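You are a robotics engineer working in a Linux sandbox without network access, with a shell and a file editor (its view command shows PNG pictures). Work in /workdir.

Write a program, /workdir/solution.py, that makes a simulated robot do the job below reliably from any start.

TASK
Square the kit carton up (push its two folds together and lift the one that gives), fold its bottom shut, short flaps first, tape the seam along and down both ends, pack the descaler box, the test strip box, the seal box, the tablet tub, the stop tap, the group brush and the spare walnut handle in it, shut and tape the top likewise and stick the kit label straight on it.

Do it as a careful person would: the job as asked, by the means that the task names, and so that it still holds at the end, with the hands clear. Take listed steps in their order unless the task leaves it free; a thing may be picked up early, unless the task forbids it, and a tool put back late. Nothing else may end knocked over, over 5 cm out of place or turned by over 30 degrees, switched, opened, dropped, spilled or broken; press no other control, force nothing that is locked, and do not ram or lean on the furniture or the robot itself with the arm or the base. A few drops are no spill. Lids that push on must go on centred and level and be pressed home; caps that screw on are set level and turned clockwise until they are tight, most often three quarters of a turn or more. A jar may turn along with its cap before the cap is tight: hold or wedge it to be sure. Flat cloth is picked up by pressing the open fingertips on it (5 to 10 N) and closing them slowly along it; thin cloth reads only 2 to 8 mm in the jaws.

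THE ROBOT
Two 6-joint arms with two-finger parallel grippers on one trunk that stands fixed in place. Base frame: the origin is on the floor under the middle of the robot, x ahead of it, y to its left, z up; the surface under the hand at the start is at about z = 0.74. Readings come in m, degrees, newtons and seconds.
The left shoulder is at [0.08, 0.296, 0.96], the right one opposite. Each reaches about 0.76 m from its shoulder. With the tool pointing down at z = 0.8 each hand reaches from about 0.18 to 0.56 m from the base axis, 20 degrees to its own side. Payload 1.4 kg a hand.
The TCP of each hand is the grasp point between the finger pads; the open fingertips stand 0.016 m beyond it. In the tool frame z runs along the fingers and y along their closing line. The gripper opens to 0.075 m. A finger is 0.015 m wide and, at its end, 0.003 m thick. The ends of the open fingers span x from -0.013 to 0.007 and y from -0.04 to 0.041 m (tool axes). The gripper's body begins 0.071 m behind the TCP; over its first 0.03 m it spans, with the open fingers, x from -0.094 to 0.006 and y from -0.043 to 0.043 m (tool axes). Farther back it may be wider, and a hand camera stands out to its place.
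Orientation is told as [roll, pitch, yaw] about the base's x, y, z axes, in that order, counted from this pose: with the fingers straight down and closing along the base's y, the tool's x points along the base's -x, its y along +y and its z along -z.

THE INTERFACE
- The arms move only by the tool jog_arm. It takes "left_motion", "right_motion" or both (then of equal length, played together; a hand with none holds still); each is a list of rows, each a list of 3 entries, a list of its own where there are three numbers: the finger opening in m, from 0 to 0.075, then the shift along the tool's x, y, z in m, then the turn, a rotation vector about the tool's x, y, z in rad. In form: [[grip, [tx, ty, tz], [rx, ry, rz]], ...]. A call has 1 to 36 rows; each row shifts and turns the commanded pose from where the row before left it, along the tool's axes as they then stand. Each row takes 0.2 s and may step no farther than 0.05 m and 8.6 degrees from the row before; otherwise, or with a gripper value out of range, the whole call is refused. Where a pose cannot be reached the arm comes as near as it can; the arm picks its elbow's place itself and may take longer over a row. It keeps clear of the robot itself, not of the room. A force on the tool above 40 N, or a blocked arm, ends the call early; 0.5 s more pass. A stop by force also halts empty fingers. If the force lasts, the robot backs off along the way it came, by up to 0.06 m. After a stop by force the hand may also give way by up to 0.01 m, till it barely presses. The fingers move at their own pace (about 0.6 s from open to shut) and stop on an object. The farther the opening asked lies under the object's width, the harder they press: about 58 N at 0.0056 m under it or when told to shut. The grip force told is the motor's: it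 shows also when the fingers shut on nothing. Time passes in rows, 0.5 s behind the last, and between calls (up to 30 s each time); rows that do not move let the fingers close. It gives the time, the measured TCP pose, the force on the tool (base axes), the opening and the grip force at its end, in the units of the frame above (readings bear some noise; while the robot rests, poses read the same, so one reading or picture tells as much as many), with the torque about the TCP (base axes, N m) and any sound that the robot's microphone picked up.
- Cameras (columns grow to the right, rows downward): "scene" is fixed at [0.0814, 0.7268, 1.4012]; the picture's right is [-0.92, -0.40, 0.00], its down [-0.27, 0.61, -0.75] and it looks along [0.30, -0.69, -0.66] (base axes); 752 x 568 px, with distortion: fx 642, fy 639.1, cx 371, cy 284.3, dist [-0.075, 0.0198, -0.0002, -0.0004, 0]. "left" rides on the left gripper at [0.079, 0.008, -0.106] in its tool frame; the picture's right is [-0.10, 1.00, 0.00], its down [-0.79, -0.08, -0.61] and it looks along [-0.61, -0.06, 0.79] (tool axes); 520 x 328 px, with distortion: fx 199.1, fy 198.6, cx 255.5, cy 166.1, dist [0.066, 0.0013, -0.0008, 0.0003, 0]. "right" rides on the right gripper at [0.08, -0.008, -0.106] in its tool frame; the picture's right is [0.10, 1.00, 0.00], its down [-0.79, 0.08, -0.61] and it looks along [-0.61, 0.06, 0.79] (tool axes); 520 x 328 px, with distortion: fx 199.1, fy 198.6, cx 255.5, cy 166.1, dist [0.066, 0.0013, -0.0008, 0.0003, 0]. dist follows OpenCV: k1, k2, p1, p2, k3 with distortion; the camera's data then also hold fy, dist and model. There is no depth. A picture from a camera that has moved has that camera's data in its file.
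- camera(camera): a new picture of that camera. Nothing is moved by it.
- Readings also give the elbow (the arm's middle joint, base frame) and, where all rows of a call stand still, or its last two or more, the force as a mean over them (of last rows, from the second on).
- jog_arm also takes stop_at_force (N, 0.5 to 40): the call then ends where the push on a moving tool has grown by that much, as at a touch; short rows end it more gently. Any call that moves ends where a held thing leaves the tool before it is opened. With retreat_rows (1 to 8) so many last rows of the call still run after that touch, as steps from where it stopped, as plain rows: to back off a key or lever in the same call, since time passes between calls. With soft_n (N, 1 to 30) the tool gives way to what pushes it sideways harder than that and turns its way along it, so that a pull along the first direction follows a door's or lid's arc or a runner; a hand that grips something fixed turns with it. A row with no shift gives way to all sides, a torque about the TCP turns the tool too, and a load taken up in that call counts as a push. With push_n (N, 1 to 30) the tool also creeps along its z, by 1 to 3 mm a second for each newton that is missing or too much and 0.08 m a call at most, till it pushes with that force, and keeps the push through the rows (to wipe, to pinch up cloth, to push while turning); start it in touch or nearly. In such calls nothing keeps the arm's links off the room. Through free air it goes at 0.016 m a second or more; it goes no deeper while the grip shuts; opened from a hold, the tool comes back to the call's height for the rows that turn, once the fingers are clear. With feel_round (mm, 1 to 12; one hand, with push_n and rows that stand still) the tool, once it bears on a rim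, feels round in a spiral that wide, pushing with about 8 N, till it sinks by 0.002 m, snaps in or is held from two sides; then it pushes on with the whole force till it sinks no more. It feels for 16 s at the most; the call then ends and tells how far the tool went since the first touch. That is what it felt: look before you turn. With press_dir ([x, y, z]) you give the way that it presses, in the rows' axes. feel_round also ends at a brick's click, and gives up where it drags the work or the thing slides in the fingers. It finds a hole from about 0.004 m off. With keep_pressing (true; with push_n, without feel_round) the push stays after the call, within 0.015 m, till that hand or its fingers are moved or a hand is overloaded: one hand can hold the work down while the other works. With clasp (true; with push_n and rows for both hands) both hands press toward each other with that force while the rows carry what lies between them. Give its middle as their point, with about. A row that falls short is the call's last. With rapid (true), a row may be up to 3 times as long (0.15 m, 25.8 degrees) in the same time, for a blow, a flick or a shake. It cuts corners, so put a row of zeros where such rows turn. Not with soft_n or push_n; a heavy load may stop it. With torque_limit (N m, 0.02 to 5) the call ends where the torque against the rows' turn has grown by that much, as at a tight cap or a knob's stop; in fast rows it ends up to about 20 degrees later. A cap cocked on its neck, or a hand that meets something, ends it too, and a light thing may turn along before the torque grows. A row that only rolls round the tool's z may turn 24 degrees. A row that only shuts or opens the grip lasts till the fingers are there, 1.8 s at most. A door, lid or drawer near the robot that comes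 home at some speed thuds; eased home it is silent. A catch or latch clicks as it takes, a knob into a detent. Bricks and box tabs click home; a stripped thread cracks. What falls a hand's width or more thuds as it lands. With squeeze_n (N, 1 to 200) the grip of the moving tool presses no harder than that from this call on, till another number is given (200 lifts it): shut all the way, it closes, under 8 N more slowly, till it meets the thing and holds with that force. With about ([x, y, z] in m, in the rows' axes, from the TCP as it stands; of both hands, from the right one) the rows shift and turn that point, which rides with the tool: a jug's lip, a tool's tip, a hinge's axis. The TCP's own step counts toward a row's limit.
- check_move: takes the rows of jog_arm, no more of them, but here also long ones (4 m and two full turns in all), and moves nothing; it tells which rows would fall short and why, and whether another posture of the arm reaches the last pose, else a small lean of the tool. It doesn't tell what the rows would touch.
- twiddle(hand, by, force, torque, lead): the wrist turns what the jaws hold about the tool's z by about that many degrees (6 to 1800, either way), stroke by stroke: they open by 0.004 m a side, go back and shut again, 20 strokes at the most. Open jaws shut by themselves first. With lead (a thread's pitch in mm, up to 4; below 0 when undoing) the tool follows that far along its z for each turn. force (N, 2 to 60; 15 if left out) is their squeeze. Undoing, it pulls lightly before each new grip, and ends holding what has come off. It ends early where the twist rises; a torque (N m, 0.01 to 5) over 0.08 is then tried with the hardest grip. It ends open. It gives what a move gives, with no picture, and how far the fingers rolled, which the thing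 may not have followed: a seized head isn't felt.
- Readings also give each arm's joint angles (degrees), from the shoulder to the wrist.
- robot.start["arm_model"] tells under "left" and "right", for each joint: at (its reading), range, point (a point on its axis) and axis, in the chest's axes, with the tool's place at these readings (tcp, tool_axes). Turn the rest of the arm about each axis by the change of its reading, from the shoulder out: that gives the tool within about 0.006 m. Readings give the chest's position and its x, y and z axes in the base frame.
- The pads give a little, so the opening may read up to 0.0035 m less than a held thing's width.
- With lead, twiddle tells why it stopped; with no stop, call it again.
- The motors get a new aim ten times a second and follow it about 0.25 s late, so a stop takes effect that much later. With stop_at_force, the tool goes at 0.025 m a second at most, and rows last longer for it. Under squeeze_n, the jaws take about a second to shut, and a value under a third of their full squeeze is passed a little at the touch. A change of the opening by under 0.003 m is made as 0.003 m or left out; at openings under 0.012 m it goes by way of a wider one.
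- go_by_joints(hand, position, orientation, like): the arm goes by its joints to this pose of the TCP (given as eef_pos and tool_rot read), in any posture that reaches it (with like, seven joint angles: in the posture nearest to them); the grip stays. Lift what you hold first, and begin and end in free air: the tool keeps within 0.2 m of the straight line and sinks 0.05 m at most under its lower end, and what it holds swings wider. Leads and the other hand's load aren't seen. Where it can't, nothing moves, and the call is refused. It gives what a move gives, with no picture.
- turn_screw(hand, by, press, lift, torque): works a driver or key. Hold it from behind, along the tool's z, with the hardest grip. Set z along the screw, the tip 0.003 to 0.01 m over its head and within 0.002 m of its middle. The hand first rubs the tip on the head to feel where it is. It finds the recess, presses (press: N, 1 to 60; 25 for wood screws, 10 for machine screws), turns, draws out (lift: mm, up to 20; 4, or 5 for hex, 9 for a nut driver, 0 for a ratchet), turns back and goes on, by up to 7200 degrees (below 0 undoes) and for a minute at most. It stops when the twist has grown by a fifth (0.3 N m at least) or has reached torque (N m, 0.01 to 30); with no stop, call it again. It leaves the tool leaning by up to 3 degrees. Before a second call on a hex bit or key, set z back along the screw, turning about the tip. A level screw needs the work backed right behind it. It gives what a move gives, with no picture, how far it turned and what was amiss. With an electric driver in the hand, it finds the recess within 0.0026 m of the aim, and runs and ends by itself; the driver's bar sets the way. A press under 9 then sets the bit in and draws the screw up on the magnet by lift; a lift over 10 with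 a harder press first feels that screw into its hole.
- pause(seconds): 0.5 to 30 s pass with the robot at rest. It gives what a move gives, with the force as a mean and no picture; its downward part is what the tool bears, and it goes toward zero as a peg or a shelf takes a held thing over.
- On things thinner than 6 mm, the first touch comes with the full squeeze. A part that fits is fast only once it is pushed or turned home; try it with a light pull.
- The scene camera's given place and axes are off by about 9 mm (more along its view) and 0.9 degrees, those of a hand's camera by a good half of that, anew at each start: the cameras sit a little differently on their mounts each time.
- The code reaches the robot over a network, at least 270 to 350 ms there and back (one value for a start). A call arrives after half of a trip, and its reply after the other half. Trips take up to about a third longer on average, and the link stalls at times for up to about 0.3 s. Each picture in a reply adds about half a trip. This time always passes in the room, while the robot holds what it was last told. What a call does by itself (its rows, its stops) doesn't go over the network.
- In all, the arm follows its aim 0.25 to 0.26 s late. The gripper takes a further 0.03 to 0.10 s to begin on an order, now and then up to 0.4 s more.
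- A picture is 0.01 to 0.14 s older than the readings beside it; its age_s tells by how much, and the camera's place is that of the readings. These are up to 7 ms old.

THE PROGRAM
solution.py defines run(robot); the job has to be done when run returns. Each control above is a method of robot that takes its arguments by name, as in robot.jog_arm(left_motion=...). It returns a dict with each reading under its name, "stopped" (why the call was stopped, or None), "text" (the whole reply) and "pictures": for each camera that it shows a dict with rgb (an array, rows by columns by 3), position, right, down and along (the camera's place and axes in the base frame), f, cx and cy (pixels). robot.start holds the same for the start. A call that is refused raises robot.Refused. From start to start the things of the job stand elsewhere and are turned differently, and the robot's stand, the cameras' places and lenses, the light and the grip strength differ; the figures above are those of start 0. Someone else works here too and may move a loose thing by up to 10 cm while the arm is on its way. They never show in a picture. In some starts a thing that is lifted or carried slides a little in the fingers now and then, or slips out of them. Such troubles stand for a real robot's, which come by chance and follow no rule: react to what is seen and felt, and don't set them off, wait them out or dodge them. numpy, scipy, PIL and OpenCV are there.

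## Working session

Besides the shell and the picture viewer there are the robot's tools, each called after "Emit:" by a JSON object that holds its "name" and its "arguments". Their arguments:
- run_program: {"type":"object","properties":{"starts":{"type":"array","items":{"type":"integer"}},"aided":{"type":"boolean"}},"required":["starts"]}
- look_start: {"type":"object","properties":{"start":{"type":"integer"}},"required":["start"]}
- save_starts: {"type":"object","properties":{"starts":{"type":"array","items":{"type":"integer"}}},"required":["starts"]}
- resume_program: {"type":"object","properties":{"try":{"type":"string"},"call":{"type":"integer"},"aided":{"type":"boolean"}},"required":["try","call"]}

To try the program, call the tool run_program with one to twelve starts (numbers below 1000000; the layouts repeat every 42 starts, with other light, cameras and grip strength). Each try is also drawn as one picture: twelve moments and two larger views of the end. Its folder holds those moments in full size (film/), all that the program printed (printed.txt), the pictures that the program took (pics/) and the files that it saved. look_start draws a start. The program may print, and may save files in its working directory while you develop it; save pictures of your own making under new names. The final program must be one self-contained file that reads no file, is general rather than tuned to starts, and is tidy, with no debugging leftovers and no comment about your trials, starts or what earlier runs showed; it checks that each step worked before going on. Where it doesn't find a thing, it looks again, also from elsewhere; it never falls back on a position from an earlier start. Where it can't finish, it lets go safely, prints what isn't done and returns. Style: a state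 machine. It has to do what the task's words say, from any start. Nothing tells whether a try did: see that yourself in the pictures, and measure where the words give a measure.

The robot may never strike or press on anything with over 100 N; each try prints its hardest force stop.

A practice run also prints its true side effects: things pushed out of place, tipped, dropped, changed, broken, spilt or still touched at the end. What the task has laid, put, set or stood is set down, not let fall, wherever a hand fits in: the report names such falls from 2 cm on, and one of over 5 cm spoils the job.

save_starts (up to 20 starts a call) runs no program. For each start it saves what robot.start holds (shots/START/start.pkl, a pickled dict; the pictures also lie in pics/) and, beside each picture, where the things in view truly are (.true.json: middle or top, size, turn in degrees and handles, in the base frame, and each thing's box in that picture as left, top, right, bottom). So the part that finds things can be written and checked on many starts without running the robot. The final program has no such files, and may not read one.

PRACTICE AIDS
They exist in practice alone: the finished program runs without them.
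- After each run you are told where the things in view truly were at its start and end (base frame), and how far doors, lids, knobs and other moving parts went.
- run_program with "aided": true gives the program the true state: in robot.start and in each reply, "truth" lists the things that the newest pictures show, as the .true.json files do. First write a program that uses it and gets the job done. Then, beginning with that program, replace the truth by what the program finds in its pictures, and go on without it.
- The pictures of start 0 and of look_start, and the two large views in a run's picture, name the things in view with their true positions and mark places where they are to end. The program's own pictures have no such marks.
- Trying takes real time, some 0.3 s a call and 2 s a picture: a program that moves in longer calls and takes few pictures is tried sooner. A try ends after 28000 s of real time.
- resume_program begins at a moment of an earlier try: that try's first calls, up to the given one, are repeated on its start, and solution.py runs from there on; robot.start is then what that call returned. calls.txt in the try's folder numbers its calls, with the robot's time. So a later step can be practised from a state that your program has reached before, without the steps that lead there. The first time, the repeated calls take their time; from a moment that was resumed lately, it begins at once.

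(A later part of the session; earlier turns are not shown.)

```bash
cd /workdir && ls runs/096_start34/pics | grep png | sort -n | tail -75 | tr '\n' ' '; cat tools_montage.py; cd runs/096_start34/pics; python3 /workdir/tools_montage.py /workdir/tmp/e.png 3 0.9 965_left.png 966_right.png 967_scene.png 971_left.png 972_right.png 973_scene.png 980_left.png 981_right.png 982_scene.png
```

```text
1002_right.png 1003_scene.png 1007_left.png 1008_right.png 1009_scene.png 1013_left.png 1014_right.png 1015_scene.png 1022_left.png 1023_right.png 1024_scene.png 1028_left.png 1029_right.png 1030_scene.png 1034_left.png 1035_right.png 1036_scene.png 1043_left.png 1044_right.png 1045_scene.png 1049_left.png 1050_right.png 1051_scene.png 1055_left.png 1056_right.png 1057_scene.png 1064_left.png 1065_right.png 1066_scene.png 1070_left.png 1071_right.png 1072_scene.png 1076_left.png 1077_right.png 1078_scene.png 1085_left.png 1086_right.png 1087_scene.png 1091_left.png 1092_right.png 1093_scene.png 1097_left.png 1098_right.png 1099_scene.png 1106_left.png 1107_right.png 1108_scene.png 1112_left.png 1113_right.png 1114_scene.png 1118_left.png 1119_right.png 1120_scene.png 1127_left.png 1128_right.png 1129_scene.png 1133_left.png 1134_right.png 1135_scene.png 1139_left.png 1140_right.png 1141_scene.png 1148_left.png 1149_right.png 1150_scene.png 1154_left.png 1155_right.png 1156_scene.png 1160_left.png 1161_right.png 1162_scene.png 1169_right.png 1170_scene.png 1186_right.png 1187_scene.png import sys,cv2,numpy as np
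def montage(files,cols,out,scale=1.0,labels=None):
    ims=[cv2.imread(f) if isinstance(f,str) else f for f in files]
    ims=[cv2.resize(i,None,fx=scale,fy=scale,interpolation=cv2.INTER_AREA if scale<1 else cv2.INTER_CUBIC) for i in ims]
    h=max(i.shape[0] for i in ims);w=max(i.shape[1] for i in ims)
    rows=(len(ims)+cols-1)//cols
    M=np.zeros((rows*h,cols*w,3),np.uint8)
    for k,i in enumerate(ims):
        r,c=divmod(k,cols)
        M[r*h:r*h+i.shape[0],c*w:c*w+i.shape[1]]=i
        lab=labels[k] if labels else (files[k][-28:] if isinstance(files[k],str) else str(k))
        cv2.putText(M,lab,(c*w+4,r*h+14),0,0.45,(0,255,255),1)
    cv2.imwrite(out,M)
if __name__=='__main__':
    montage(sys.argv[4:],int(sys.argv[2]),sys.argv[1],float(sys.argv[3]))
```

View /workdir/tmp/e.png

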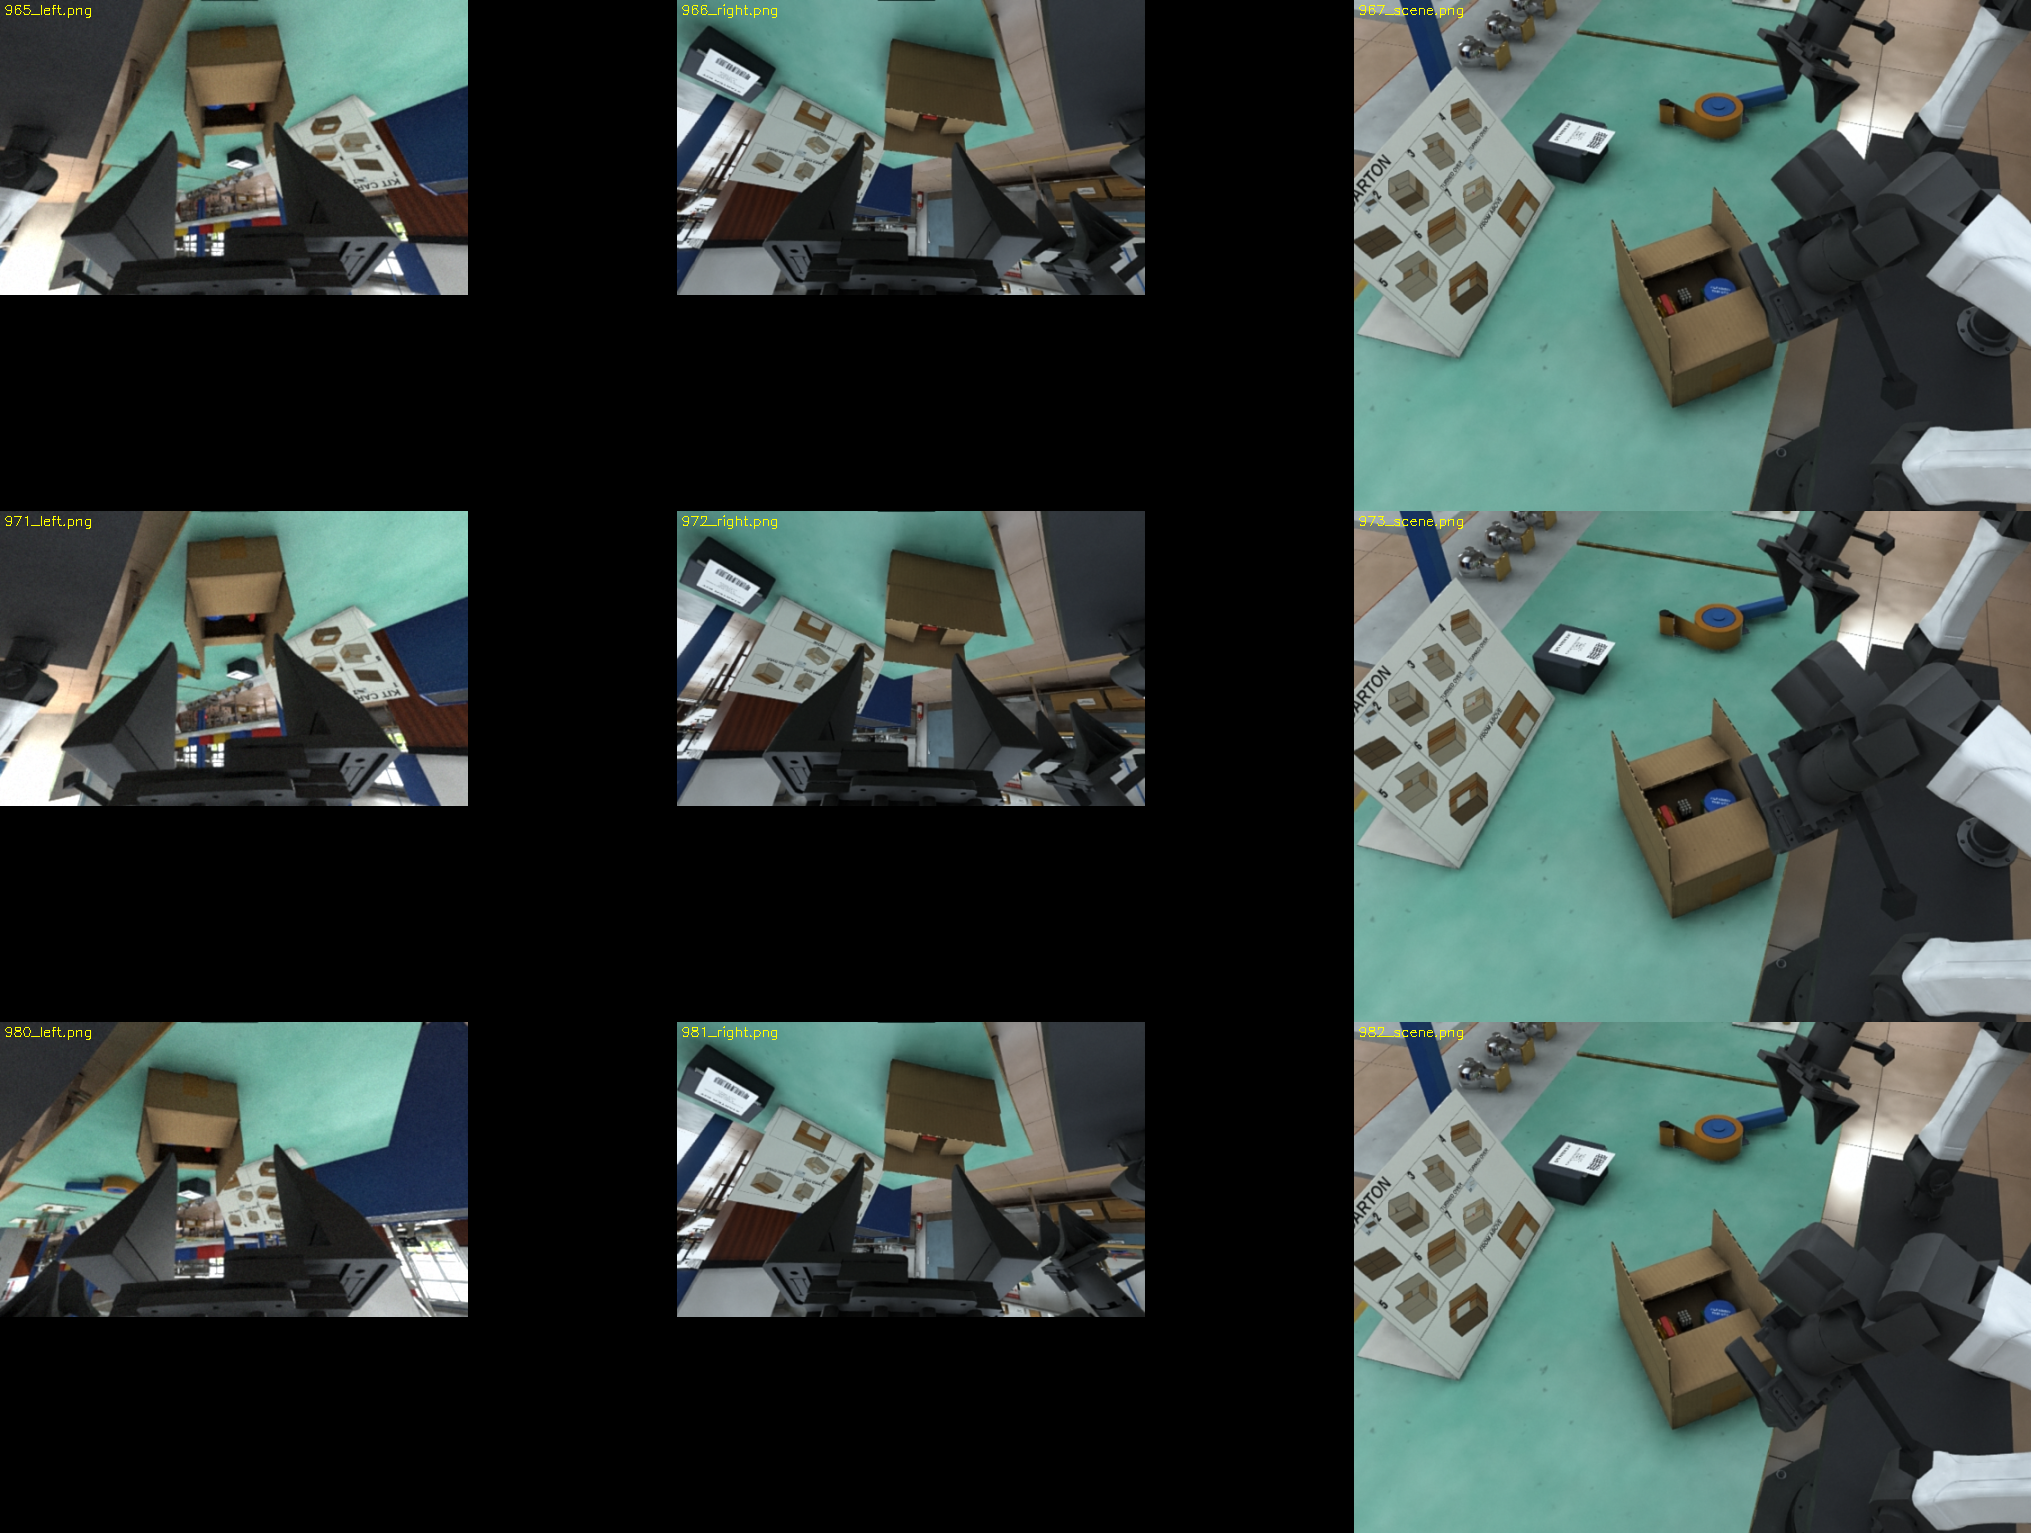

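```bash
cd /workdir && cat src/core.py src/plan.py
```

```text
"""Squares a flat carton, tapes its bottom, packs a kit, tapes the top and sticks a label on, with two arms.

The layers, each built on the one before:
    Rig       moves the soft arms along true poses, clear of each other and of the room
    Watcher   calibrates cameras and arms, and finds things by their colours and outlines
    Carrier   picks things up and sets them down
    Folder    squares, turns and folds the carton
    Taper     works the tape gun
    Packer    puts the items in
    Labeller  sticks the label on
    Job       the state machine
Lengths are in m, angles in degrees and forces in N.
"""
import re
from collections import Counter
from contextlib import suppress
from dataclasses import dataclass, replace
from itertools import islice, product

import cv2
import numpy as np
from scipy import sparse
from scipy.optimize import least_squares
from scipy.spatial.transform import Rotation as Rot


# ---------------------------------------------------------------- geometry

X, Y, Z = np.eye(3)
DOWN = np.diag([-1.0, 1.0, -1.0])
HANDS = ("left", "right")
SIDE = {"left": 1.0, "right": -1.0}
OTHER = {"left": "right", "right": "left"}
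TABLE = 0.74
FINGERTIP = 0.016
OPEN = 0.075


class Trouble(Exception):
    """A step did not work."""


def vec(*a):
    return np.array(a, float)


def norm(v, **options):
    return np.linalg.norm(v, axis=-1, **options)


def unit(v):
    return np.asarray(v, float) / norm(v, keepdims=True)


def sin(degrees):
    return np.sin(np.radians(degrees))


def cos(degrees):
    return np.cos(np.radians(degrees))


def turn(axis, degrees):
    return Rot.from_rotvec(unit(axis) * np.radians(degrees)).as_matrix()


def rotvec(R):
    return Rot.from_matrix(R).as_rotvec()


def wrap(degrees, period=360.0):
    return (degrees + period / 2) % period - period / 2


def heading(degrees):
    return vec(cos(degrees), sin(degrees), 0)


def bearing(v):
    return np.degrees(np.arctan2(v[1], v[0]))


def on_table(p, height=0.0):
    return vec(p[0], p[1], TABLE + height)


def tool_axes(z, x):
    """Tool frame with the fingers along z and its x as near to the given x as can be."""
    z = unit(z)
    x = unit(x - np.dot(x, z) * z)
    return np.column_stack([x, np.cross(z, x), z])


@dataclass(frozen=True, eq=False)
class Pose:
    """A place and axes for the TCP, with the finger opening (None: as it is) and the wrench that the
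    hand is to exert there (force, and torque about the TCP)."""
    p: np.ndarray
    R: np.ndarray
    grip: float = None
    wrench: np.ndarray = 0.0

    def __add__(self, shift):
        return replace(self, p=self.p + shift)

    def __sub__(self, shift):
        return self + -shift

    def ahead(self, distance):
        return self + distance * self.R[:, 2]

    def opened(self, gap):
        return replace(self, grip=gap)

    def pushing(self, force, at=None):
        at = self.tip if at is None else at
        return replace(self, wrench=self.wrench + np.r_[force, np.cross(at - self.p, force)])

    def slack(self):
        return Pose(self.p, self.R)

    @property
    def tip(self):
        return self.p + FINGERTIP * self.R[:, 2]


def tip_at(tip, R):
    return Pose(tip - FINGERTIP * R[:, 2], R)


def line(a, b, step=0.03, turn_step=7.0, count=None):
    """Poses from a (left out) to b on a straight line."""
    rv = rotvec(a.R.T @ b.R)
    n = count or int(np.ceil(max(norm(b.p - a.p) / step, np.degrees(norm(rv)) / turn_step, 1)))
    return [Pose(a.p + k * (b.p - a.p), a.R @ Rot.from_rotvec(k * rv).as_matrix(), b.grip,
                 a.wrench + k * (b.wrench - a.wrench)) for k in np.arange(1, n + 1) / n]


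# ---------------------------------------------------------------- arm kinematics

UPPER, FORE, FORE_BEND, LINK = 0.264, np.hypot(0.245, 0.06), np.arctan2(0.06, 0.245), 0.0743
WRIST_TO_TCP = vec(0.044, 0, 0.166)
LOW, HIGH = vec(-148, -88, 24, -88, 2, -118), vec(173, 118, 175, 88, 178, 118)
STIFFNESS = np.radians(vec(80, 80, 80, 10, 10, 10))     # of the motors, N m per degree
GIVE = vec(0, 0.055, 0.02, 0.35, 1.05, 0.8)             # behind the motors, degrees per N m
FRICTION = vec(0.11, 0.31, 0.25, 0.35, 0.25, 0.2)       # degrees that a joint stays behind


class Arm:
    """Kinematics of an arm as drawn. Joint angles are in degrees, one set or rows of them."""

    def __init__(self, hand):
        self.side = SIDE[hand]
        self.base = vec(0.06, 0.3 * self.side, 0.96)

    def chain(self, q):
        """The TCP's place and axes, and a point on each joint's axis with that axis."""
        s = self.side
        a = np.radians(q).T[..., None]
        out = np.cos(a[0]) * X - s * np.sin(a[0]) * Y
        normal = s * np.sin(a[0]) * X + np.cos(a[0]) * Y
        way = lambda t: np.sin(t) * out + np.cos(t) * Z
        shoulder = self.base + 0.02 * out
        elbow = shoulder + UPPER * way(a[1])
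        knuckle = elbow + FORE * way(a[1] + a[2] - FORE_BEND)
        pitch = a[1] + a[2] + a[3]
        link, x0 = way(pitch), way(pitch + np.pi / 2)
        wrist = knuckle + LINK * link
        swing = s * (a[4] - np.pi / 2)
        z = np.cos(swing) * link + np.sin(swing) * normal
        y0 = np.cos(swing) * normal - np.sin(swing) * link
        x = np.cos(a[5]) * x0 - s * np.sin(a[5]) * y0
        y = np.cos(a[5]) * y0 + s * np.sin(a[5]) * x0
        R = np.stack([x, y, z], -1)
        points = np.stack([self.base + 0 * out, shoulder, elbow, knuckle, wrist, wrist], -2)
        axes = np.stack([0 * out - s * Z, normal, normal, normal, -s * x0, -s * z], -2)
        return wrist + R @ WRIST_TO_TCP, R, points, axes

    def forward(self, q):
        return Pose(*self.chain(q)[:2])

    def inverse(self, pose):
        """Joint angles for a pose, limits not heeded; None beyond the arm's length."""
        s, R = self.side, pose.R
        w = pose.p - R @ WRIST_TO_TCP - self.base
        out = heading(bearing(w))
        z = R[:, 2]
        swing = np.arcsin(np.clip(z[1] * out[0] - z[0] * out[1], -1, 1))
        pitch = np.arctan2(z @ out, z[2]) % (2 * np.pi)
        r = w @ out - 0.02 - LINK * np.sin(pitch)
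        h = w[2] - LINK * np.cos(pitch)
        c = (r * r + h * h - UPPER ** 2 - FORE ** 2) / (2 * UPPER * FORE)
        if abs(c) > 1:
            return None
        bend = np.arccos(c)
        lift = np.arctan2(r, h) - np.arctan2(FORE * np.sin(bend), UPPER + FORE * np.cos(bend))
        elbow = bend + FORE_BEND
        x0 = np.cos(pitch) * out - np.sin(pitch) * Z
        roll = np.arctan2(s * (R[:, 1] @ x0), R[:, 0] @ x0)
        return vec(-s * bearing(w), np.degrees(lift), np.degrees(elbow), wrap(np.degrees(pitch - lift - elbow)),
                   90 + s * np.degrees(swing), np.degrees(roll))

    def jacobian(self, q):
        """Shift of the TCP and turn of the tool per radian, a row for each joint."""
        p, _, points, axes = self.chain(q)
        return np.hstack([np.cross(axes, p - points), axes])

    def weight(self, q):
        """The torque of the arm's own weight on each joint."""
        p, R, points, axes = Arm.chain(self, q)
        middles = np.stack([points[..., 1:3, :].mean(-2), points[..., 2:4, :].mean(-2), points[..., 3, :],
                            points[..., 4, :], p + R @ vec(-0.035, 0, -0.11)], -2)
        borne = np.triu(np.ones((6, 6)))[:, 1:] * vec(11.8, 8.3, 4.4, 3.4, 8.8)
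        levers = borne @ middles - borne.sum(1)[:, None] * points
        return axes[..., 1] * levers[..., 0] - axes[..., 0] * levers[..., 1]


class TrueArm(Arm):
    """The arm as it really moves for given motor angles: its joints are offset and sag, its foot is shifted."""

    def __init__(self, hand, offset=0.0, shift=0.0):
        super().__init__(hand)
        self.base = self.base + shift
        self.offset = offset

    def chain(self, q):
        return super().chain(q + self.offset + GIVE * self.weight(q))

    def inverse(self, pose):
        q = super().inverse(pose)
        return None if q is None else q - self.offset - GIVE * self.weight(q - self.offset)

    def reach(self, pose):
        """Degrees left to the nearest joint limit or to the stretched arm; below 0 when out of reach."""
        q = self.inverse(pose)
        return -50.0 if q is None else min((q - LOW).min(), (HIGH - q).min())

    def solve(self, pose):
        """Motor angles for the pose or for the nearest one allowed; the place counts more than the turn."""
        q, inward = self.inverse(pose), pose
        if q is not None and (q > LOW + 1).all() and (q < HIGH - 1).all():
            return q
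        while q is None:
            inward = inward + 0.02 * unit(self.base - inward.p + pose.R @ WRIST_TO_TCP)
            q = self.inverse(inward)

        def miss(q):
            got = self.forward(q)
            return np.r_[(got.p - pose.p) * 10, rotvec(got.R @ pose.R.T)]
        return least_squares(miss, np.clip(q, LOW + 1.01, HIGH - 1.01), bounds=(LOW + 1, HIGH - 1), xtol=1e-5).x


# ---------------------------------------------------------------- ways through free air

FINGER_BALLS = np.array([[-0.003, 0.002, 0.009, 0.008], [-0.008, 0.005, -0.008, 0.013], [-0.018, 0.007, -0.03, 0.02],
                         [-0.02, 0.004, -0.055, 0.024], [-0.055, 0.004, -0.058, 0.024]])
HAND_BALLS = np.array([[-0.044 + x, y, -0.087, 0.03] for x in (-0.027, 0.027) for y in (-0.02, 0.02)]
                      + [[-0.044, 0, -0.125, 0.038], [0.085, 0, -0.112, 0.024], [0.045, 0, -0.122, 0.014],
                         [0.012, 0, -0.132, 0.016]])
LINK_RADII = vec(0.045, 0.045, 0.045, 0.055, 0.055, 0.05, 0.045, 0.045, 0.042, 0.042)
SHYNESS = 0.022     # the arms refuse to come nearer to each other
NO_BALLS = np.zeros((0, 4))
JOINT_LEVERS = np.radians(vec(0.4, 0.4, 0.35, 0.25, 0.2, 0.12))


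def hand_balls(gap, held=NO_BALLS):
    """The hand and what it holds as balls (x, y, z, radius) in the tool's axes."""
    finger = FINGER_BALLS + [0, gap / 2, 0, 0]
    return np.vstack([finger, finger * [1, -1, 1, 1], HAND_BALLS, held])


def arm_balls(arm, q, tool):
    """Middles (one set for each row of joint angles) and radii of the balls that cover an arm."""
    p, R, points, axes = arm.chain(np.atleast_2d(q))
    shoulder, elbow, knuckle, wrist = points[:, 1:5].transpose(1, 0, 2)
    links = [shoulder + k * (elbow - shoulder) for k in (0.3, 0.53, 0.77, 1)]
    links += [elbow + k * (knuckle - elbow) for k in (0.25, 0.5, 0.75, 1)]
    links += [wrist, wrist + 0.05 * arm.side * axes[:, 4]]
    middles = np.concatenate([np.stack(links, 1), p[:, None] + tool[:, :3] @ R.transpose(0, 2, 1)], 1)
    return middles, np.r_[LINK_RADII, tool[:, 3]]


def block(middle, yaw, size):
    """An upright obstacle that stands on the table, as its foot's middle, its axes and half its extent."""
    return on_table(middle), turn(Z, yaw), vec(size[0] / 2, size[1] / 2, size[2])


def grown(obstacle, by):
    return obstacle[0], obstacle[1], obstacle[2] + by


STAND = [(vec(0, 0, 0.872), np.eye(3), vec(0.16, 0.45, 0.018)), (vec(0, 0, 0.7), np.eye(3), vec(0.11, 0.4, 0.16)),
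         (vec(-0.04, 0, 1.0), np.eye(3), vec(0.035, 0.035, 0.6)), (vec(0.02, 0, 1.33), np.eye(3), vec(0.07, 0.07, 0.06))]


def distance_to(points, obstacle):
    middle, axes, half = obstacle
    d = np.abs((points - middle) @ axes) - half
    return norm(np.maximum(d, 0)) + np.minimum(d.max(-1), 0)


def rim(obstacle):
    """Points round a block's foot."""
    middle, axes, half = obstacle
    line = np.linspace(-1, 1, 30)
    return middle + np.array([point for k in line for point in ((k, -1, 0), (k, 1, 0), (-1, k, 0), (1, k, 0))]) * half @ axes.T


def gap_between(obstacle, things):
    return min(distance_to(rim(obstacle), thing.block()).min() for thing in things)


def blocked(eye, rays, obstacle):
    """Which of these rays from a point meet the obstacle."""
    middle, axes, half = obstacle
    ends = (np.array([-half, half]) - (eye - middle) @ axes).reshape((2,) + (1,) * (rays.ndim - 1) + (3,)) / (rays @ axes + 1e-9)
    return np.maximum(ends.min(0).max(-1), 0) < ends.max(0).min(-1)


def clearance(middles, radii, blocks, balls=None, low=False, sunk=0.0):
    """For each set of balls, the least distance to the table, the blocks and the other arm's balls.
    With `low`, the fingers' ends may touch the table, which counts as `sunk` lower."""
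    least = middles[..., 2] - TABLE + sunk + 0.04 * low * (radii < 0.015)
    for obstacle in blocks:
        least = np.minimum(least, distance_to(middles, obstacle))
    if balls is not None:
        others, sizes = balls
        squares = ((middles ** 2).sum(-1)[..., None] + (others ** 2).sum(-1)[..., None, :]
                   - 2 * middles @ others.swapaxes(-1, -2))
        least = np.minimum(least, (np.sqrt(np.maximum(squares, 0)) - sizes).min(-1) - SHYNESS)
    return (least - radii).min(-1)


def joint_distance(qa, qb):
    return norm((qb - qa) * JOINT_LEVERS)


def find_way(qa, qb, room, margin=0.025):
    """Corners of a way in joint space on which room(q) keeps the margin (less near ends that do not have it)."""
    ends = room(np.array([qa, qb]))

    def shortfall(corners):
        q = np.vstack([np.linspace(a, b, int(joint_distance(a, b) / 0.015) + 2) for a, b in zip(corners, corners[1:])])
        asked = np.minimum(margin, np.minimum(ends[0] - 0.003 + 0.1 * joint_distance(q, qa),
                                              ends[1] - 0.003 + 0.1 * joint_distance(q, qb)))
        return np.maximum(asked - room(q), 0).sum()

    def cost(via):
        corners = [qa, *via, qb]
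        return 200 * shortfall(corners) + sum(joint_distance(a, b) for a, b in zip(corners, corners[1:]))

    if shortfall([qa, qb]) == 0:
        return [qa, qb]
    chance = np.random.default_rng(0)
    allowed = lambda q: np.clip(q, LOW + 4, HIGH - 4)
    best = None
    for count, spread in ((1, 20), (2, 20), (2, 35), (3, 30), (3, 45), (4, 45)):
        straight = np.linspace(qa, qb, count + 2)[1:-1]
        via = min((allowed(straight + chance.normal(0, spread, 6) + chance.normal(0, spread / 2, (count, 6)))
                   for _ in range(50)), key=cost)
        least = cost(via)
        for size in np.geomspace(15, 3, 130):
            other = allowed(via + chance.normal(0, size, via.shape) * (chance.random(via.shape) < 0.4))
            price = cost(other)
            if price < least:
                least, via = price, other
        if best is None or least < best[0]:
            best = least, [qa, *via, qb]
        if shortfall(best[1]) < 0.003:
            break
    return best[1] if shortfall(best[1]) < 0.04 else None
```

```bash
cd /workdir && cat src/motion.py; cat lib.py; ls shots | tr '\n' ' '
```

```text
# ---------------------------------------------------------------- moving the arms

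class Hand:
    """What is known of one hand: where it is meant to be and what it was last told."""

    def __init__(self, name, start):
        self.name = name
        self.drawn, self.arm = Arm(name), TrueArm(name)
        self.empty()
        self.taken_from = None
        self.grip = min(OPEN, float(start[name + "_finger_gap"]))
        self.read(start)
        self.restart()

    def empty(self):
        """Holds no thing by any grasp: nothing to keep clear of the room, and no weight."""
        self.holds, self.held, self.load = None, NO_BALLS, (0.0, np.zeros(3))

    def read(self, reply):
        rot = Rot.from_euler("xyz", reply[self.name + "_tool_rot"], degrees=True).as_matrix() @ DOWN
        self.reading = Pose(vec(*reply[self.name + "_eef_pos"]), rot)
        self.q = self.drawn.inverse(self.reading)
        if self.q is None:
            self.q = np.delete(vec(*reply[self.name + "_joint angles"]), 2)
        self.gap = reply[self.name + "_finger_gap"]

    def restart(self):
        """Takes up from where the hand has come to rest, after the arm has made that its command."""
        self.command, self.wanted, self.unsure = self.reading, self.q, False
        self.drift, self.torque = np.zeros((2, 6))
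        self.relax()

    def relax(self):
        """Aims at no more than staying where the hand is."""
        self.aim, self.bias = self.pose, np.zeros(6)

    def reckon(self):
        """Works out from the joints what the arm is following, since it has not taken a command as given."""
        self.command = self.command_for(self.q, self.torque_at(self.q, replace(self.pose, wrench=self.aim.wrench)))
        self.unsure = True

    @property
    def pose(self):
        return self.arm.forward(self.q - GIVE * self.torque)

    def torque_at(self, q, pose):
        weight, middle = self.load
        return self.arm.jacobian(q) @ pose.pushing(weight * Z, pose.p + pose.R @ middle).wrench

    def command_for(self, q, torque):
        return self.drawn.forward(np.clip(q + torque / STIFFNESS + FRICTION * self.drift + self.bias, LOW + 0.5, HIGH - 0.5))

    def ask(self, pose):
        """The command that makes the soft joints come to rest at this pose, with its wrench and their friction."""
        q = self.arm.solve(pose)
        self.torque = self.torque_at(q, pose)
        q = q + GIVE * self.torque
        self.drift = np.clip(self.drift + (q - self.wanted) / 0.3, -1, 1)
        self.aim, self.wanted = replace(pose, grip=None), q
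        return self.command_for(q, self.torque).opened(pose.grip)

    def rows(self, commands):
        rows = []
        for to in commands:
            p, R = self.command.p, self.command.R
            self.grip = self.grip if to.grip is None else float(to.grip)
            rows.append([self.grip, (R.T @ (to.p - p)).tolist(), rotvec(R.T @ to.R).tolist()])
            self.command = to
        return rows

    def correct(self, gain, most):
        """Asks the joints for more where they have fallen behind, up to a force of about `most`."""
        bias = self.bias + gain * (self.wanted - self.q)
        levers = norm(self.arm.jacobian(self.q)[:, :3]) + 0.03
        self.bias = bias / max(1.0, (np.abs(bias) * STIFFNESS / levers).max() / most)

    def balls(self, q=None):
        return arm_balls(self.arm, self.q if q is None else q, hand_balls(max(self.grip, self.gap), self.held))


class Rig:
    """The two arms, moved along paths of true poses."""

    def __init__(self, robot):
        self.robot = robot
        self.reply = robot.start
        self.hands = {name: Hand(name, robot.start) for name in HANDS}
        self.left, self.right = self.hands.values()
        self.heard = ""

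    def obstacles(self, without=()):
        return []

    def take(self, reply):
        self.reply = reply
        self.heard += " " + str(reply.get("heard") or "")
        for hand in self.hands.values():
            hand.read(reply)
        return reply

    def other(self, hand):
        return self.hands[OTHER[hand.name]]

    def send(self, commands, carrying, options):
        """Sends the commands of one or both hands in as many rows and calls as they take.
        Unless something is carried, a thing that leaves the fingers does not end the move."""
        while len(next(iter(commands.values()))):
            steps = {hand: [] for hand in commands}
            for together in zip(*commands.values()):
                legs = [(steps[hand][-1] if steps[hand] else hand.command, to) for hand, to in zip(commands, together)]
                count = max(len(line(*leg, 0.049, 8.5)) for leg in legs)
                for hand, leg in zip(commands, legs):
                    steps[hand] += line(*leg, count=count)
            motion = {hand.name + "_motion": hand.rows(steps[hand][:36]) for hand in commands}
            before = {hand: hand.reading.p for hand in self.hands.values()}
            reply = self.take(self.robot.jog_arm(**motion, **options))
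            stopped, done = reply["stopped"], 36
            if stopped and (carrying or "left the tool" not in stopped):
                for hand, place in before.items():
                    if hand in commands or norm(hand.reading.p - place) > 0.003:
                        hand.restart()
                raise Trouble(f"the move was stopped: {stopped}")
            if stopped:
                done = int(re.search(r"row (\d+)", stopped).group(1))
            for hand in commands:
                if stopped:
                    hand.command, hand.unsure = hand.reading, True
                elif f"{hand.name} hand out of reach" in reply["text"]:
                    hand.reckon()
            commands = {hand: steps[hand][done:] for hand in commands}

    def play(self, paths, carrying=False, **options):
        """Runs a path for one or both hands; the shorter one waits at its end."""
        n = max(map(len, paths.values()))
        self.send({hand: [hand.ask(pose) for pose in list(path) + [path[-1]] * (n - len(path))]
                   for hand, path in paths.items()}, carrying, options)

    def move(self, hand, *poses, step=0.03, turn_step=7.0, **options):
        """Straight lines through these poses."""
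        corners = (hand.aim,) + poses
        self.play({hand: sum((line(a, b, step, turn_step) for a, b in zip(corners, poses)), [])}, **options)

    def both(self, poses, count=None, **options):
        """A straight line for each hand, at the same time."""
        count = count or max(len(line(hand.aim, pose)) for hand, pose in poses.items())
        self.play({hand: line(hand.aim, pose, count=count) for hand, pose in poses.items()}, **options)

    def track(self, paths, chunk=2, most=12.0, within=1.0, **options):
        """Follows the paths in short calls, and after each makes up for what has held the hands back.
        At the end it goes on with that for a while, till they are so near to their aim."""
        count = max(map(len, paths.values()))
        for k in range(0, count + 4 * chunk, chunk):
            if k >= count and all(norm(hand.pose.p - hand.aim.p) < within for hand in paths):
                return
            self.play({hand: path[k:k + chunk] or path[-1:] for hand, path in paths.items()}, **options)
            for hand in paths:
                hand.correct(0.7, most)

    def settle(self, *hands, within=0.0015, **options):
        """Brings hands that hang free closer to their aim."""
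        for _ in range(3):
            off = [hand for hand in hands if norm(hand.pose.p - hand.aim.p) > within and hand.arm.reach(hand.aim) > 1]
            if not off:
                return
            for hand in off:
                hand.correct(0.8, 4.0)
            self.play({hand: [hand.aim] for hand in off}, **options)

    def set_grip(self, hand, gap, **options):
        self.play({hand: [hand.aim.opened(gap)]}, **options)

    def room(self, hand, q, without=()):
        """The free room round an arm at these joint angles."""
        return clearance(*hand.balls(q), STAND + self.obstacles(without), self.other(hand).balls())

    def ease(self, paths, without=(), gap=0.0, floor=-1.0, touch=0.0):
        """The least margin that these poses of one or both hands leave, to obstacles and, at 2.5 mm a degree,
        to the joints' limits. Once it is under `floor`, it isn't worked out further. Obstacles count as `touch` smaller."""
        least, angles = 0.04, {}
        for hand, poses in paths.items():
            least = min([least] + [hand.arm.reach(pose) / 400 for pose in poses])
            if least < max(floor, -0.1):
                return least
            angles[hand] = np.array([hand.arm.inverse(pose) for pose in poses])
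        obstacles, balls = [(middle, axes, half - touch) for middle, axes, half in self.obstacles(without)], None
        for hand, q in angles.items():
            own = arm_balls(hand.arm, q, hand_balls(paths[hand][0].grip or gap, hand.held))
            least, balls = min(least, clearance(*own, STAND + obstacles, balls, low=True, sunk=touch).min()), own
        return least

    def easiest(self, choices, paths_of, cost=lambda choice: 0.0, **options):
        """The choice whose poses leave the most margin, less its cost; and that margin."""
        best, worth, margin = None, -1.0, -1.0
        for choice in sorted(choices, key=cost):
            if 0.04 - cost(choice) <= worth:
                break
            ease = self.ease(paths_of(choice), floor=worth + cost(choice), **options)
            if ease - cost(choice) > worth:
                best, worth, margin = choice, ease - cost(choice), ease
        if best is None:
            raise Trouble("there is no room for the next move")
        return best, margin

    def anchor(self, hand):
        """Gives a free hand its command outright, so that the shifts of the rows count from there."""
        rot, hand.unsure = Rot.from_matrix(hand.command.R @ DOWN).as_euler("xyz", degrees=True), False
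        with suppress(self.robot.Refused):
            self.take(self.robot.go_by_joints(hand=hand.name, position=hand.command.p.tolist(), orientation=rot.tolist(),
                                              like=self.reply[hand.name + "_joint angles"]))

    def swing(self, hand, pose, without=(), **options):
        """Takes a hand to this pose through free air."""
        if hand.unsure:
            self.anchor(hand)
        qa, qb = hand.arm.solve(hand.aim), hand.arm.solve(pose)
        corners = find_way(qa, qb, lambda q: self.room(hand, q, without))
        if corners is None:
            raise Trouble(f"no free way for the {hand.name} arm")
        path = []
        for a, b in zip(corners, corners[1:]):
            for n in range(1, 200):
                p, R = hand.arm.chain(np.linspace(a, b, n + 1))[:2]
                turns = np.degrees(norm(rotvec(R[1:] @ R[:-1].transpose(0, 2, 1))))
                if norm(np.diff(p, axis=0)).max() < 0.04 and turns.max() < 8:
                    break
            path += [Pose(*at) for at in zip(p[1:], R[1:])]
            path.append(path[-1])
        hand.bias = np.zeros(6)
        self.play({hand: path[:-2] + [pose]}, **options)
        if hand.unsure or norm(hand.pose.p - hand.arm.forward(qb).p) > 0.009:
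            self.anchor(hand)
            self.play({hand: [pose]}, **options)

    def pause(self, seconds):
        self.take(self.robot.pause(seconds=seconds))


import pickle,sys,time,json,glob,os
for _f in open('/workdir/src/ORDER').read().split(): exec(open(f'/workdir/src/{_f}').read())
np.set_printoptions(suppress=True,linewidth=200,precision=3)
def load_pics(f):
    out=[]
    for d in pickle.load(open(f,'rb')):
        p=Picture.__new__(Picture);p.__dict__.update(d);out.append(p)
    return out
def recs(run):
    f=open(run+'/rec.pkl','rb');o=[]
    while 1:
        try:o.append(pickle.load(f))
        except EOFError:return o
def truths(run,upto=10**9):
    T={}
    for r in recs(run):
        if r['n']<=upto: T.update({t['name']:t for t in r.get('truth',[])})
    return T
def save(name,im): cv2.imwrite(f'/workdir/tmp/{name}.png',np.ascontiguousarray(im[...,::-1]).astype(np.uint8))
def old_survey(s):
    run=f'/workdir/runs/069_start{s}';Rr=[r for r in recs(run)];P=[]
    for d in pickle.load(open(run+'/survey.pkl','rb')):
        shot=dict(rgb=d['rgb'],f=d['focus'][0],fy=d['focus'][1],cx=d['centre'][0],cy=d['centre'][1],dist=d['dist'],position=d['place'],right=d['axes'][:,0],down=d['axes'][:,1],along=d['axes'][:,2])
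        H={h:Hand(h,Rr[1]) for h in HANDS};h=None
        if d['name']!='scene':
            h=H[d['name']];R=d['axes']@d['mount'][1].T;h.reading=Pose(d['place']-R@d['mount'][0],R);h.q=d['q']
        p=Picture(shot,h)
        for o in H.values():
            if o is not h:
                if o.name=='left' or h is None or True: m,r=o.balls(o.arm.solve(Pose(vec(0.27,0.42*o.arm.side,0.99),DOWN)));p.hide(m[0],r)
        P.append(p)
    for n in('scene','left','right'):
        t=table_tone([p for p in P if p.name==n])
        for p in P:
            if p.name==n: classify(p,t)
    return P,truths(run,101)
COL=np.array([(120,200,160),(0,100,0),(0,60,255),(255,255,0),(255,120,0),(170,130,80),(150,150,0),(255,170,120),(255,0,0),(110,40,20),(0,0,0),(255,255,255),(160,160,160),(90,0,90)],np.uint8)
class _R: pass
def fake(s,cls=None):
    """a job that knows layout s from truth"""
    sys.path.insert(0,'/workdir');from lay import things
    r=_R();r.start=pickle.load(open(f'/workdir/shots/{s}/start.pkl','rb'));J=(cls or Folder)(r);T=things(s)
    c=T['kit carton'];J.carton=Carton(on_table(c['centre']),c['yaw'])
    for t,n in [(J.gun,'blue tape gun'),(J.label,'kit label'),(J.leaflet,'leaflet')]+[(t,t.name) for t in J.items]:
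        if n in T: t.at=on_table(T[n].get('handles',[T[n]['centre']])[0]);t.yaw=T[n]['yaw']
    nx={1:.23,2:.23,6:.28,8:.135,14:.23,16:.145}.get(s,.2);J.edges=(vec(nx,-.72),vec(nx+.68,.54))
    return J
def fake2(s):
    J=fake(s,Job);c=J.carton
    if J.gun.at is None: J.gun.at=on_table((J.label.at[0]-0.3,min(c.at[1]-0.43,-0.42)));J.gun.yaw=0
    nx=J.edges[0][0] if s in(1,2,6,8,14,16) else min(J.label.at[0]-0.41,0.28);J.edges=(vec(nx,-.75),vec(nx+.68,.54))
    if J.leaflet.at is None: J.leaflet.at=on_table((nx+.6,.06));J.leaflet.yaw=-90
    return J
def draw(J,zones=()):
    im=np.full((270,420,3),255,np.uint8);px=lambda P:np.int32(np.c_[180-P[:,1]*300,280-P[:,0]*300])
    hull=lambda b:cv2.convexHull(px(rim(b)))
    cv2.rectangle(im,*px(np.array(J.edges)).tolist(),(200,240,220),-1)
    cv2.fillPoly(im,[hull(J.carton.block())],(210,170,120))
    for z in zones: cv2.polylines(im,[hull(z)],True,(150,150,150))
    for t,col in zip(J.items+[J.label,J.gun,J.leaflet],[(0,130,0),(255,120,0),(220,220,0),(0,80,255),(255,0,0),(0,0,0),(130,50,30),(180,180,180),(60,120,200),(220,220,220)]):
        if t.at is not None: cv2.fillPoly(im,[hull(t.block())],col)
    return im
def load_see(f):
    d=pickle.load(open(f,'rb'));P=[]
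    for q in d['pics']:
        p=Picture.__new__(Picture);p.__dict__.update(q);P.append(p)
    d['pics']=P
    if 'got' in d: d['got']=Carton(**d['got']);d['expected']=[Carton(**e) for e in d['expected']]
    return d
def overlay(p,parts,col=(255,0,0),im=None,z=2):
    if im is None:
        im=cv2.resize(p.rgb,None,fx=z,fy=z,interpolation=cv2.INTER_CUBIC);h=cv2.resize(p.hidden,None,fx=z,fy=z,interpolation=cv2.INTER_NEAREST);im[h>0]//=2
    for part in parts: cv2.polylines(im,[cv2.convexHull(np.int32(((p.project(part)[0]+.5)*z-.5)*16))],True,col,1,cv2.LINE_AA,4)
    return im
def cerr(c,T):
    W=np.array([p[0] for p in c.panels()[::3]]);E=[]
    for n in ('kit carton','kit carton left wall','kit carton right wall','kit carton back wall'):
        if n in T: d=W-T[n]['centre'];E.append(d[norm(d).argmin()]*1000)
    return np.array(E)
def load_state(f):
    import types
    M=sys.modules['sol']=types.ModuleType('sol');M.__dict__.update(globals());sys.modules['__main__'].Robot=_R
    d,name,n,T=pickle.load(open(glob.glob('/workdir/runs/'+f)[-1],'rb'));J=Job.__new__(Job);J.__dict__.update(d);return J,T
Picture.trust=1.0
0 1 10 11 12 13 14 15 16 17 18 19 2 3 4 5 6 7 8 9 
```

Emit:
{"name": "save_starts", "arguments": {"starts": [32,33,34,35,36,37,38,39,40,41]}}

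```text
shots/32: start.pkl, pics/000_scene.true.json, pics/000_right.true.json, pics/000_left.true.json
shots/33: start.pkl, pics/000_scene.true.json, pics/000_right.true.json, pics/000_left.true.json
shots/34: start.pkl, pics/000_scene.true.json, pics/000_right.true.json, pics/000_left.true.json
shots/35: start.pkl, pics/000_scene.true.json, pics/000_right.true.json, pics/000_left.true.json
shots/36: start.pkl, pics/000_scene.true.json, pics/000_right.true.json, pics/000_left.true.json
shots/37: start.pkl, pics/000_scene.true.json, pics/000_right.true.json, pics/000_left.true.json
shots/38: start.pkl, pics/000_scene.true.json, pics/000_right.true.json, pics/000_left.true.json
shots/39: start.pkl, pics/000_scene.true.json, pics/000_right.true.json, pics/000_left.true.json
shots/40: start.pkl, pics/000_scene.true.json, pics/000_right.true.json, pics/000_left.true.json
shots/41: start.pkl, pics/000_scene.true.json, pics/000_right.true.json, pics/000_left.true.json
```

View /workdir/runs/096_start37/film.png

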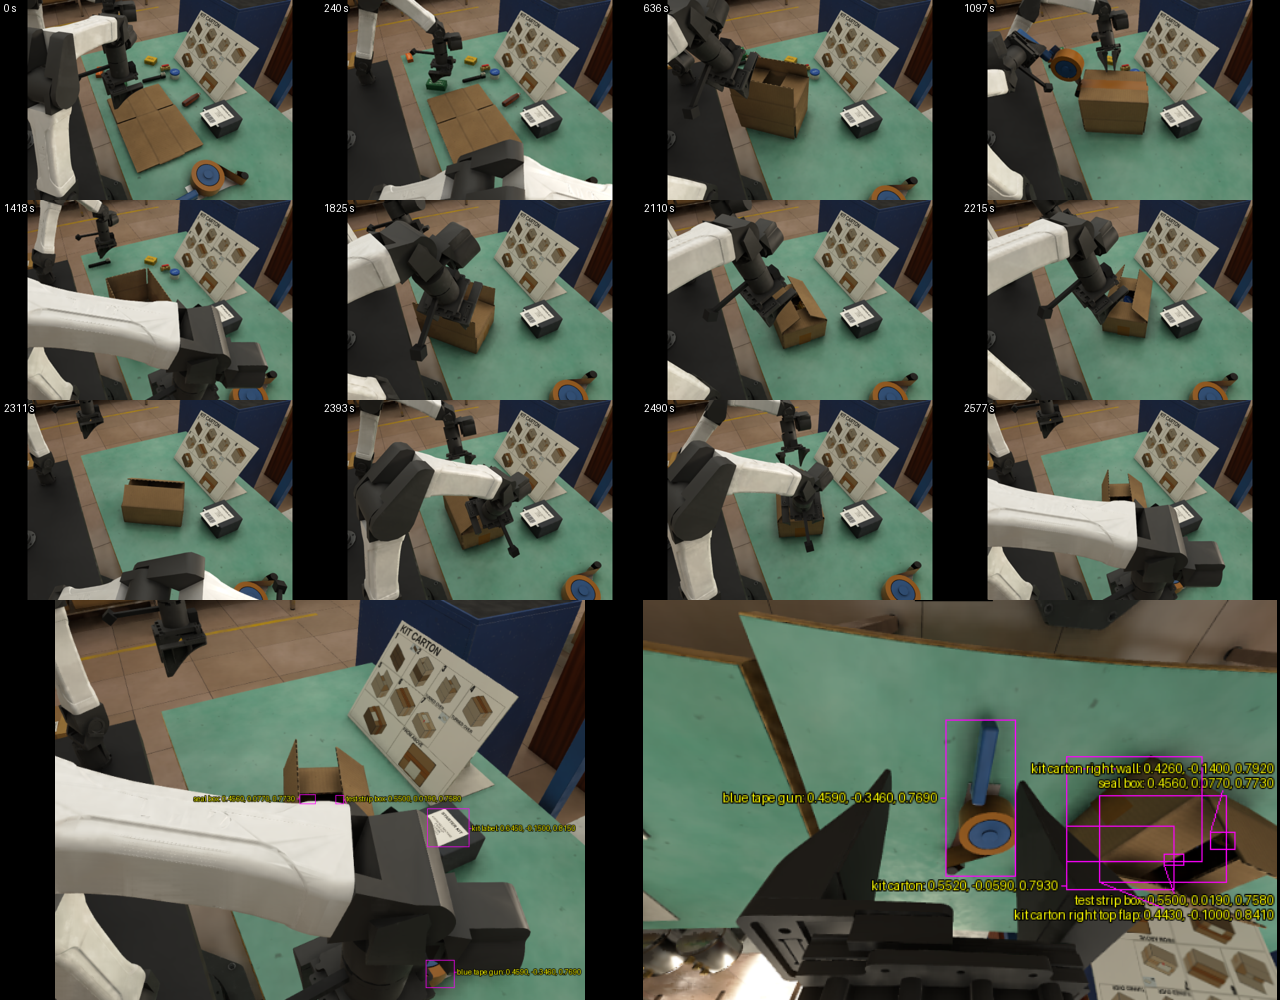

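View /workdir/runs/096_start40/film.png

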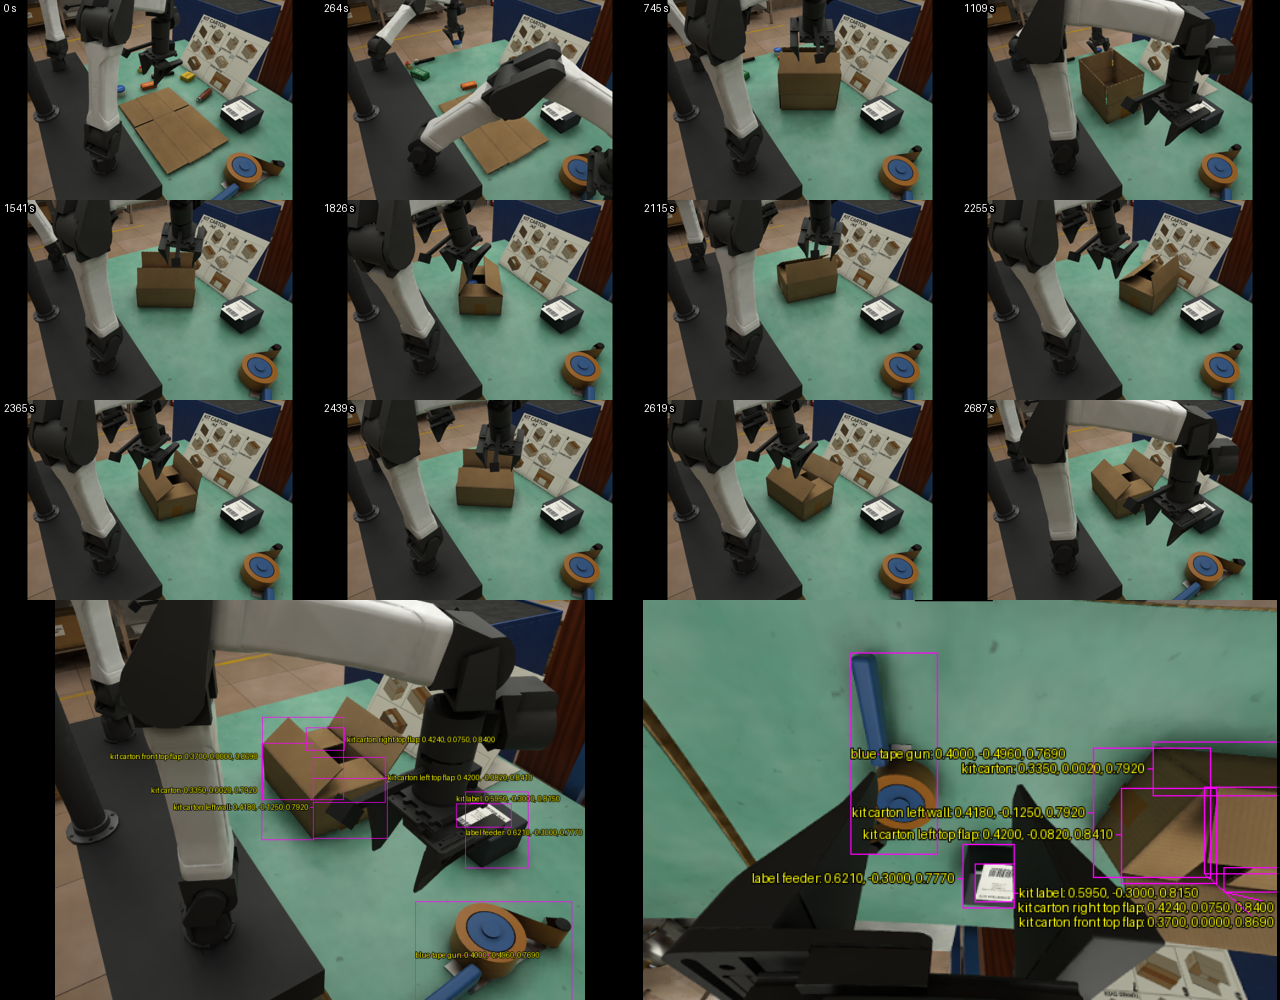

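```bash
cd /workdir && for s in 37 40; do echo $s; ls runs/096_start$s/pics | grep png | sort -n | awk -F_ '$1>650' | sed 's/.png//; s/_left/L/; s/_right/R/; s/_scene/S/' | tr '\n' ' '; echo; done; awk 'NR%50==0' runs/096_start40/calls.txt | tr '\n' ';'
```

```text
37
686L 687R 688S 701L 702R 703S 714L 715R 716S 719L 722R 723S 734L 735R 736S 748L 749R 750S 754L 776L 798L 819L 843L 864L 884L 904L 924L 943L 944S 948L 949R 950S 954L 971L 995L 996R 997S 1011L 1012R 1013S 1024L 1025R 1026S 1047L 1048R 1049S 1064L 1065R 1066S 1084L 1085R 1086S 1106L 1107R 1108S 1112R 1113S 1197L 1198R 1199S 1215L 1216R 1217S 1220L 1223R 1224S 1242L 1243R 1244S 1247L 1250R 1251S 1276L 1277R 1278S 1281L 1284R 1285S 1308L 1309R 1310S 1327L 1328R 1329S 1333R 1334S 1348R 1349S 1353L 1354R 1355S 1359L 1360R 1361S 1379L 1380R 1381S 1384L 1387R 1388S 1406L 1407R 1408S 1411L 1414R 1415S 1436L 1437R 1438S 1441L 1444R 1445S 1464L 1465R 1466S 1475R 1476S 1496R 1497S 
40
661L 683L 700L 716L 745L 769L 792L 816L 817R 818S 833L 834R 835S 847L 848R 849S 868L 869R 870S 884L 885R 886S 904L 905R 906S 927L 928R 929S 933R 934S 1027L 1028R 1029S 1045L 1046R 1047S 1060L 1061R 1062S 1065L 1068R 1069S 1087L 1088R 1089S 1092L 1095R 1096S 1122L 1123R 1124S 1127L 1130R 1131S 1153L 1154R 1155S 1177L 1178R 1179S 1183R 1184S 1269L 1270R 1271S 1290L 1291R 1292S 1296L 1297R 1298S 1314L 1315R 1316S 1339L 1340R 1341S 1365L 1366R 1367S 1386L 1387R 1388S 1405L 1406R 1407S 1421L 1422R 1423S 1437L 1438R 1439S 1442L 1445R 1446S 1469L 1470R 1471S 1483L 1484R 1485S 1489R 1490S 1578L 1579R 1580S 1596L 1597R 1598S 1612L 1613R 1614S 1621R 1622S 1642R 1643S 
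50 75.2 s pause;100 147.8 s camera;150 247.3 s camera;200 338.5 s jog_arm;250 428.2 s camera;300 529.7 s jog_arm;350 634.8 s jog_arm;400 713.6 s camera;450 799.9 s jog_arm;500 866.7 s jog_arm;550 974.3 s camera;600 1080.3 s jog_arm;650 1171.7 s jog_arm;700 1261.2 s jog_arm;750 1362.0 s jog_arm;800 1454.2 s jog_arm;850 1535.2 s jog_arm;900 1619.1 s jog_arm;950 1683.4 s jog_arm;1000 1771.4 s jog_arm;1050 1848.1 s jog_arm;1100 1927.3 s pause;1150 2010.9 s jog_arm;1200 2078.1 s jog_arm;1250 2166.1 s jog_arm;1300 2241.4 s jog_arm;1350 2316.8 s camera;1400 2394.9 s jog_arm;1450 2481.5 s jog_arm;1500 2547.0 s jog_arm;1550 2634.2 s jog_arm;
```

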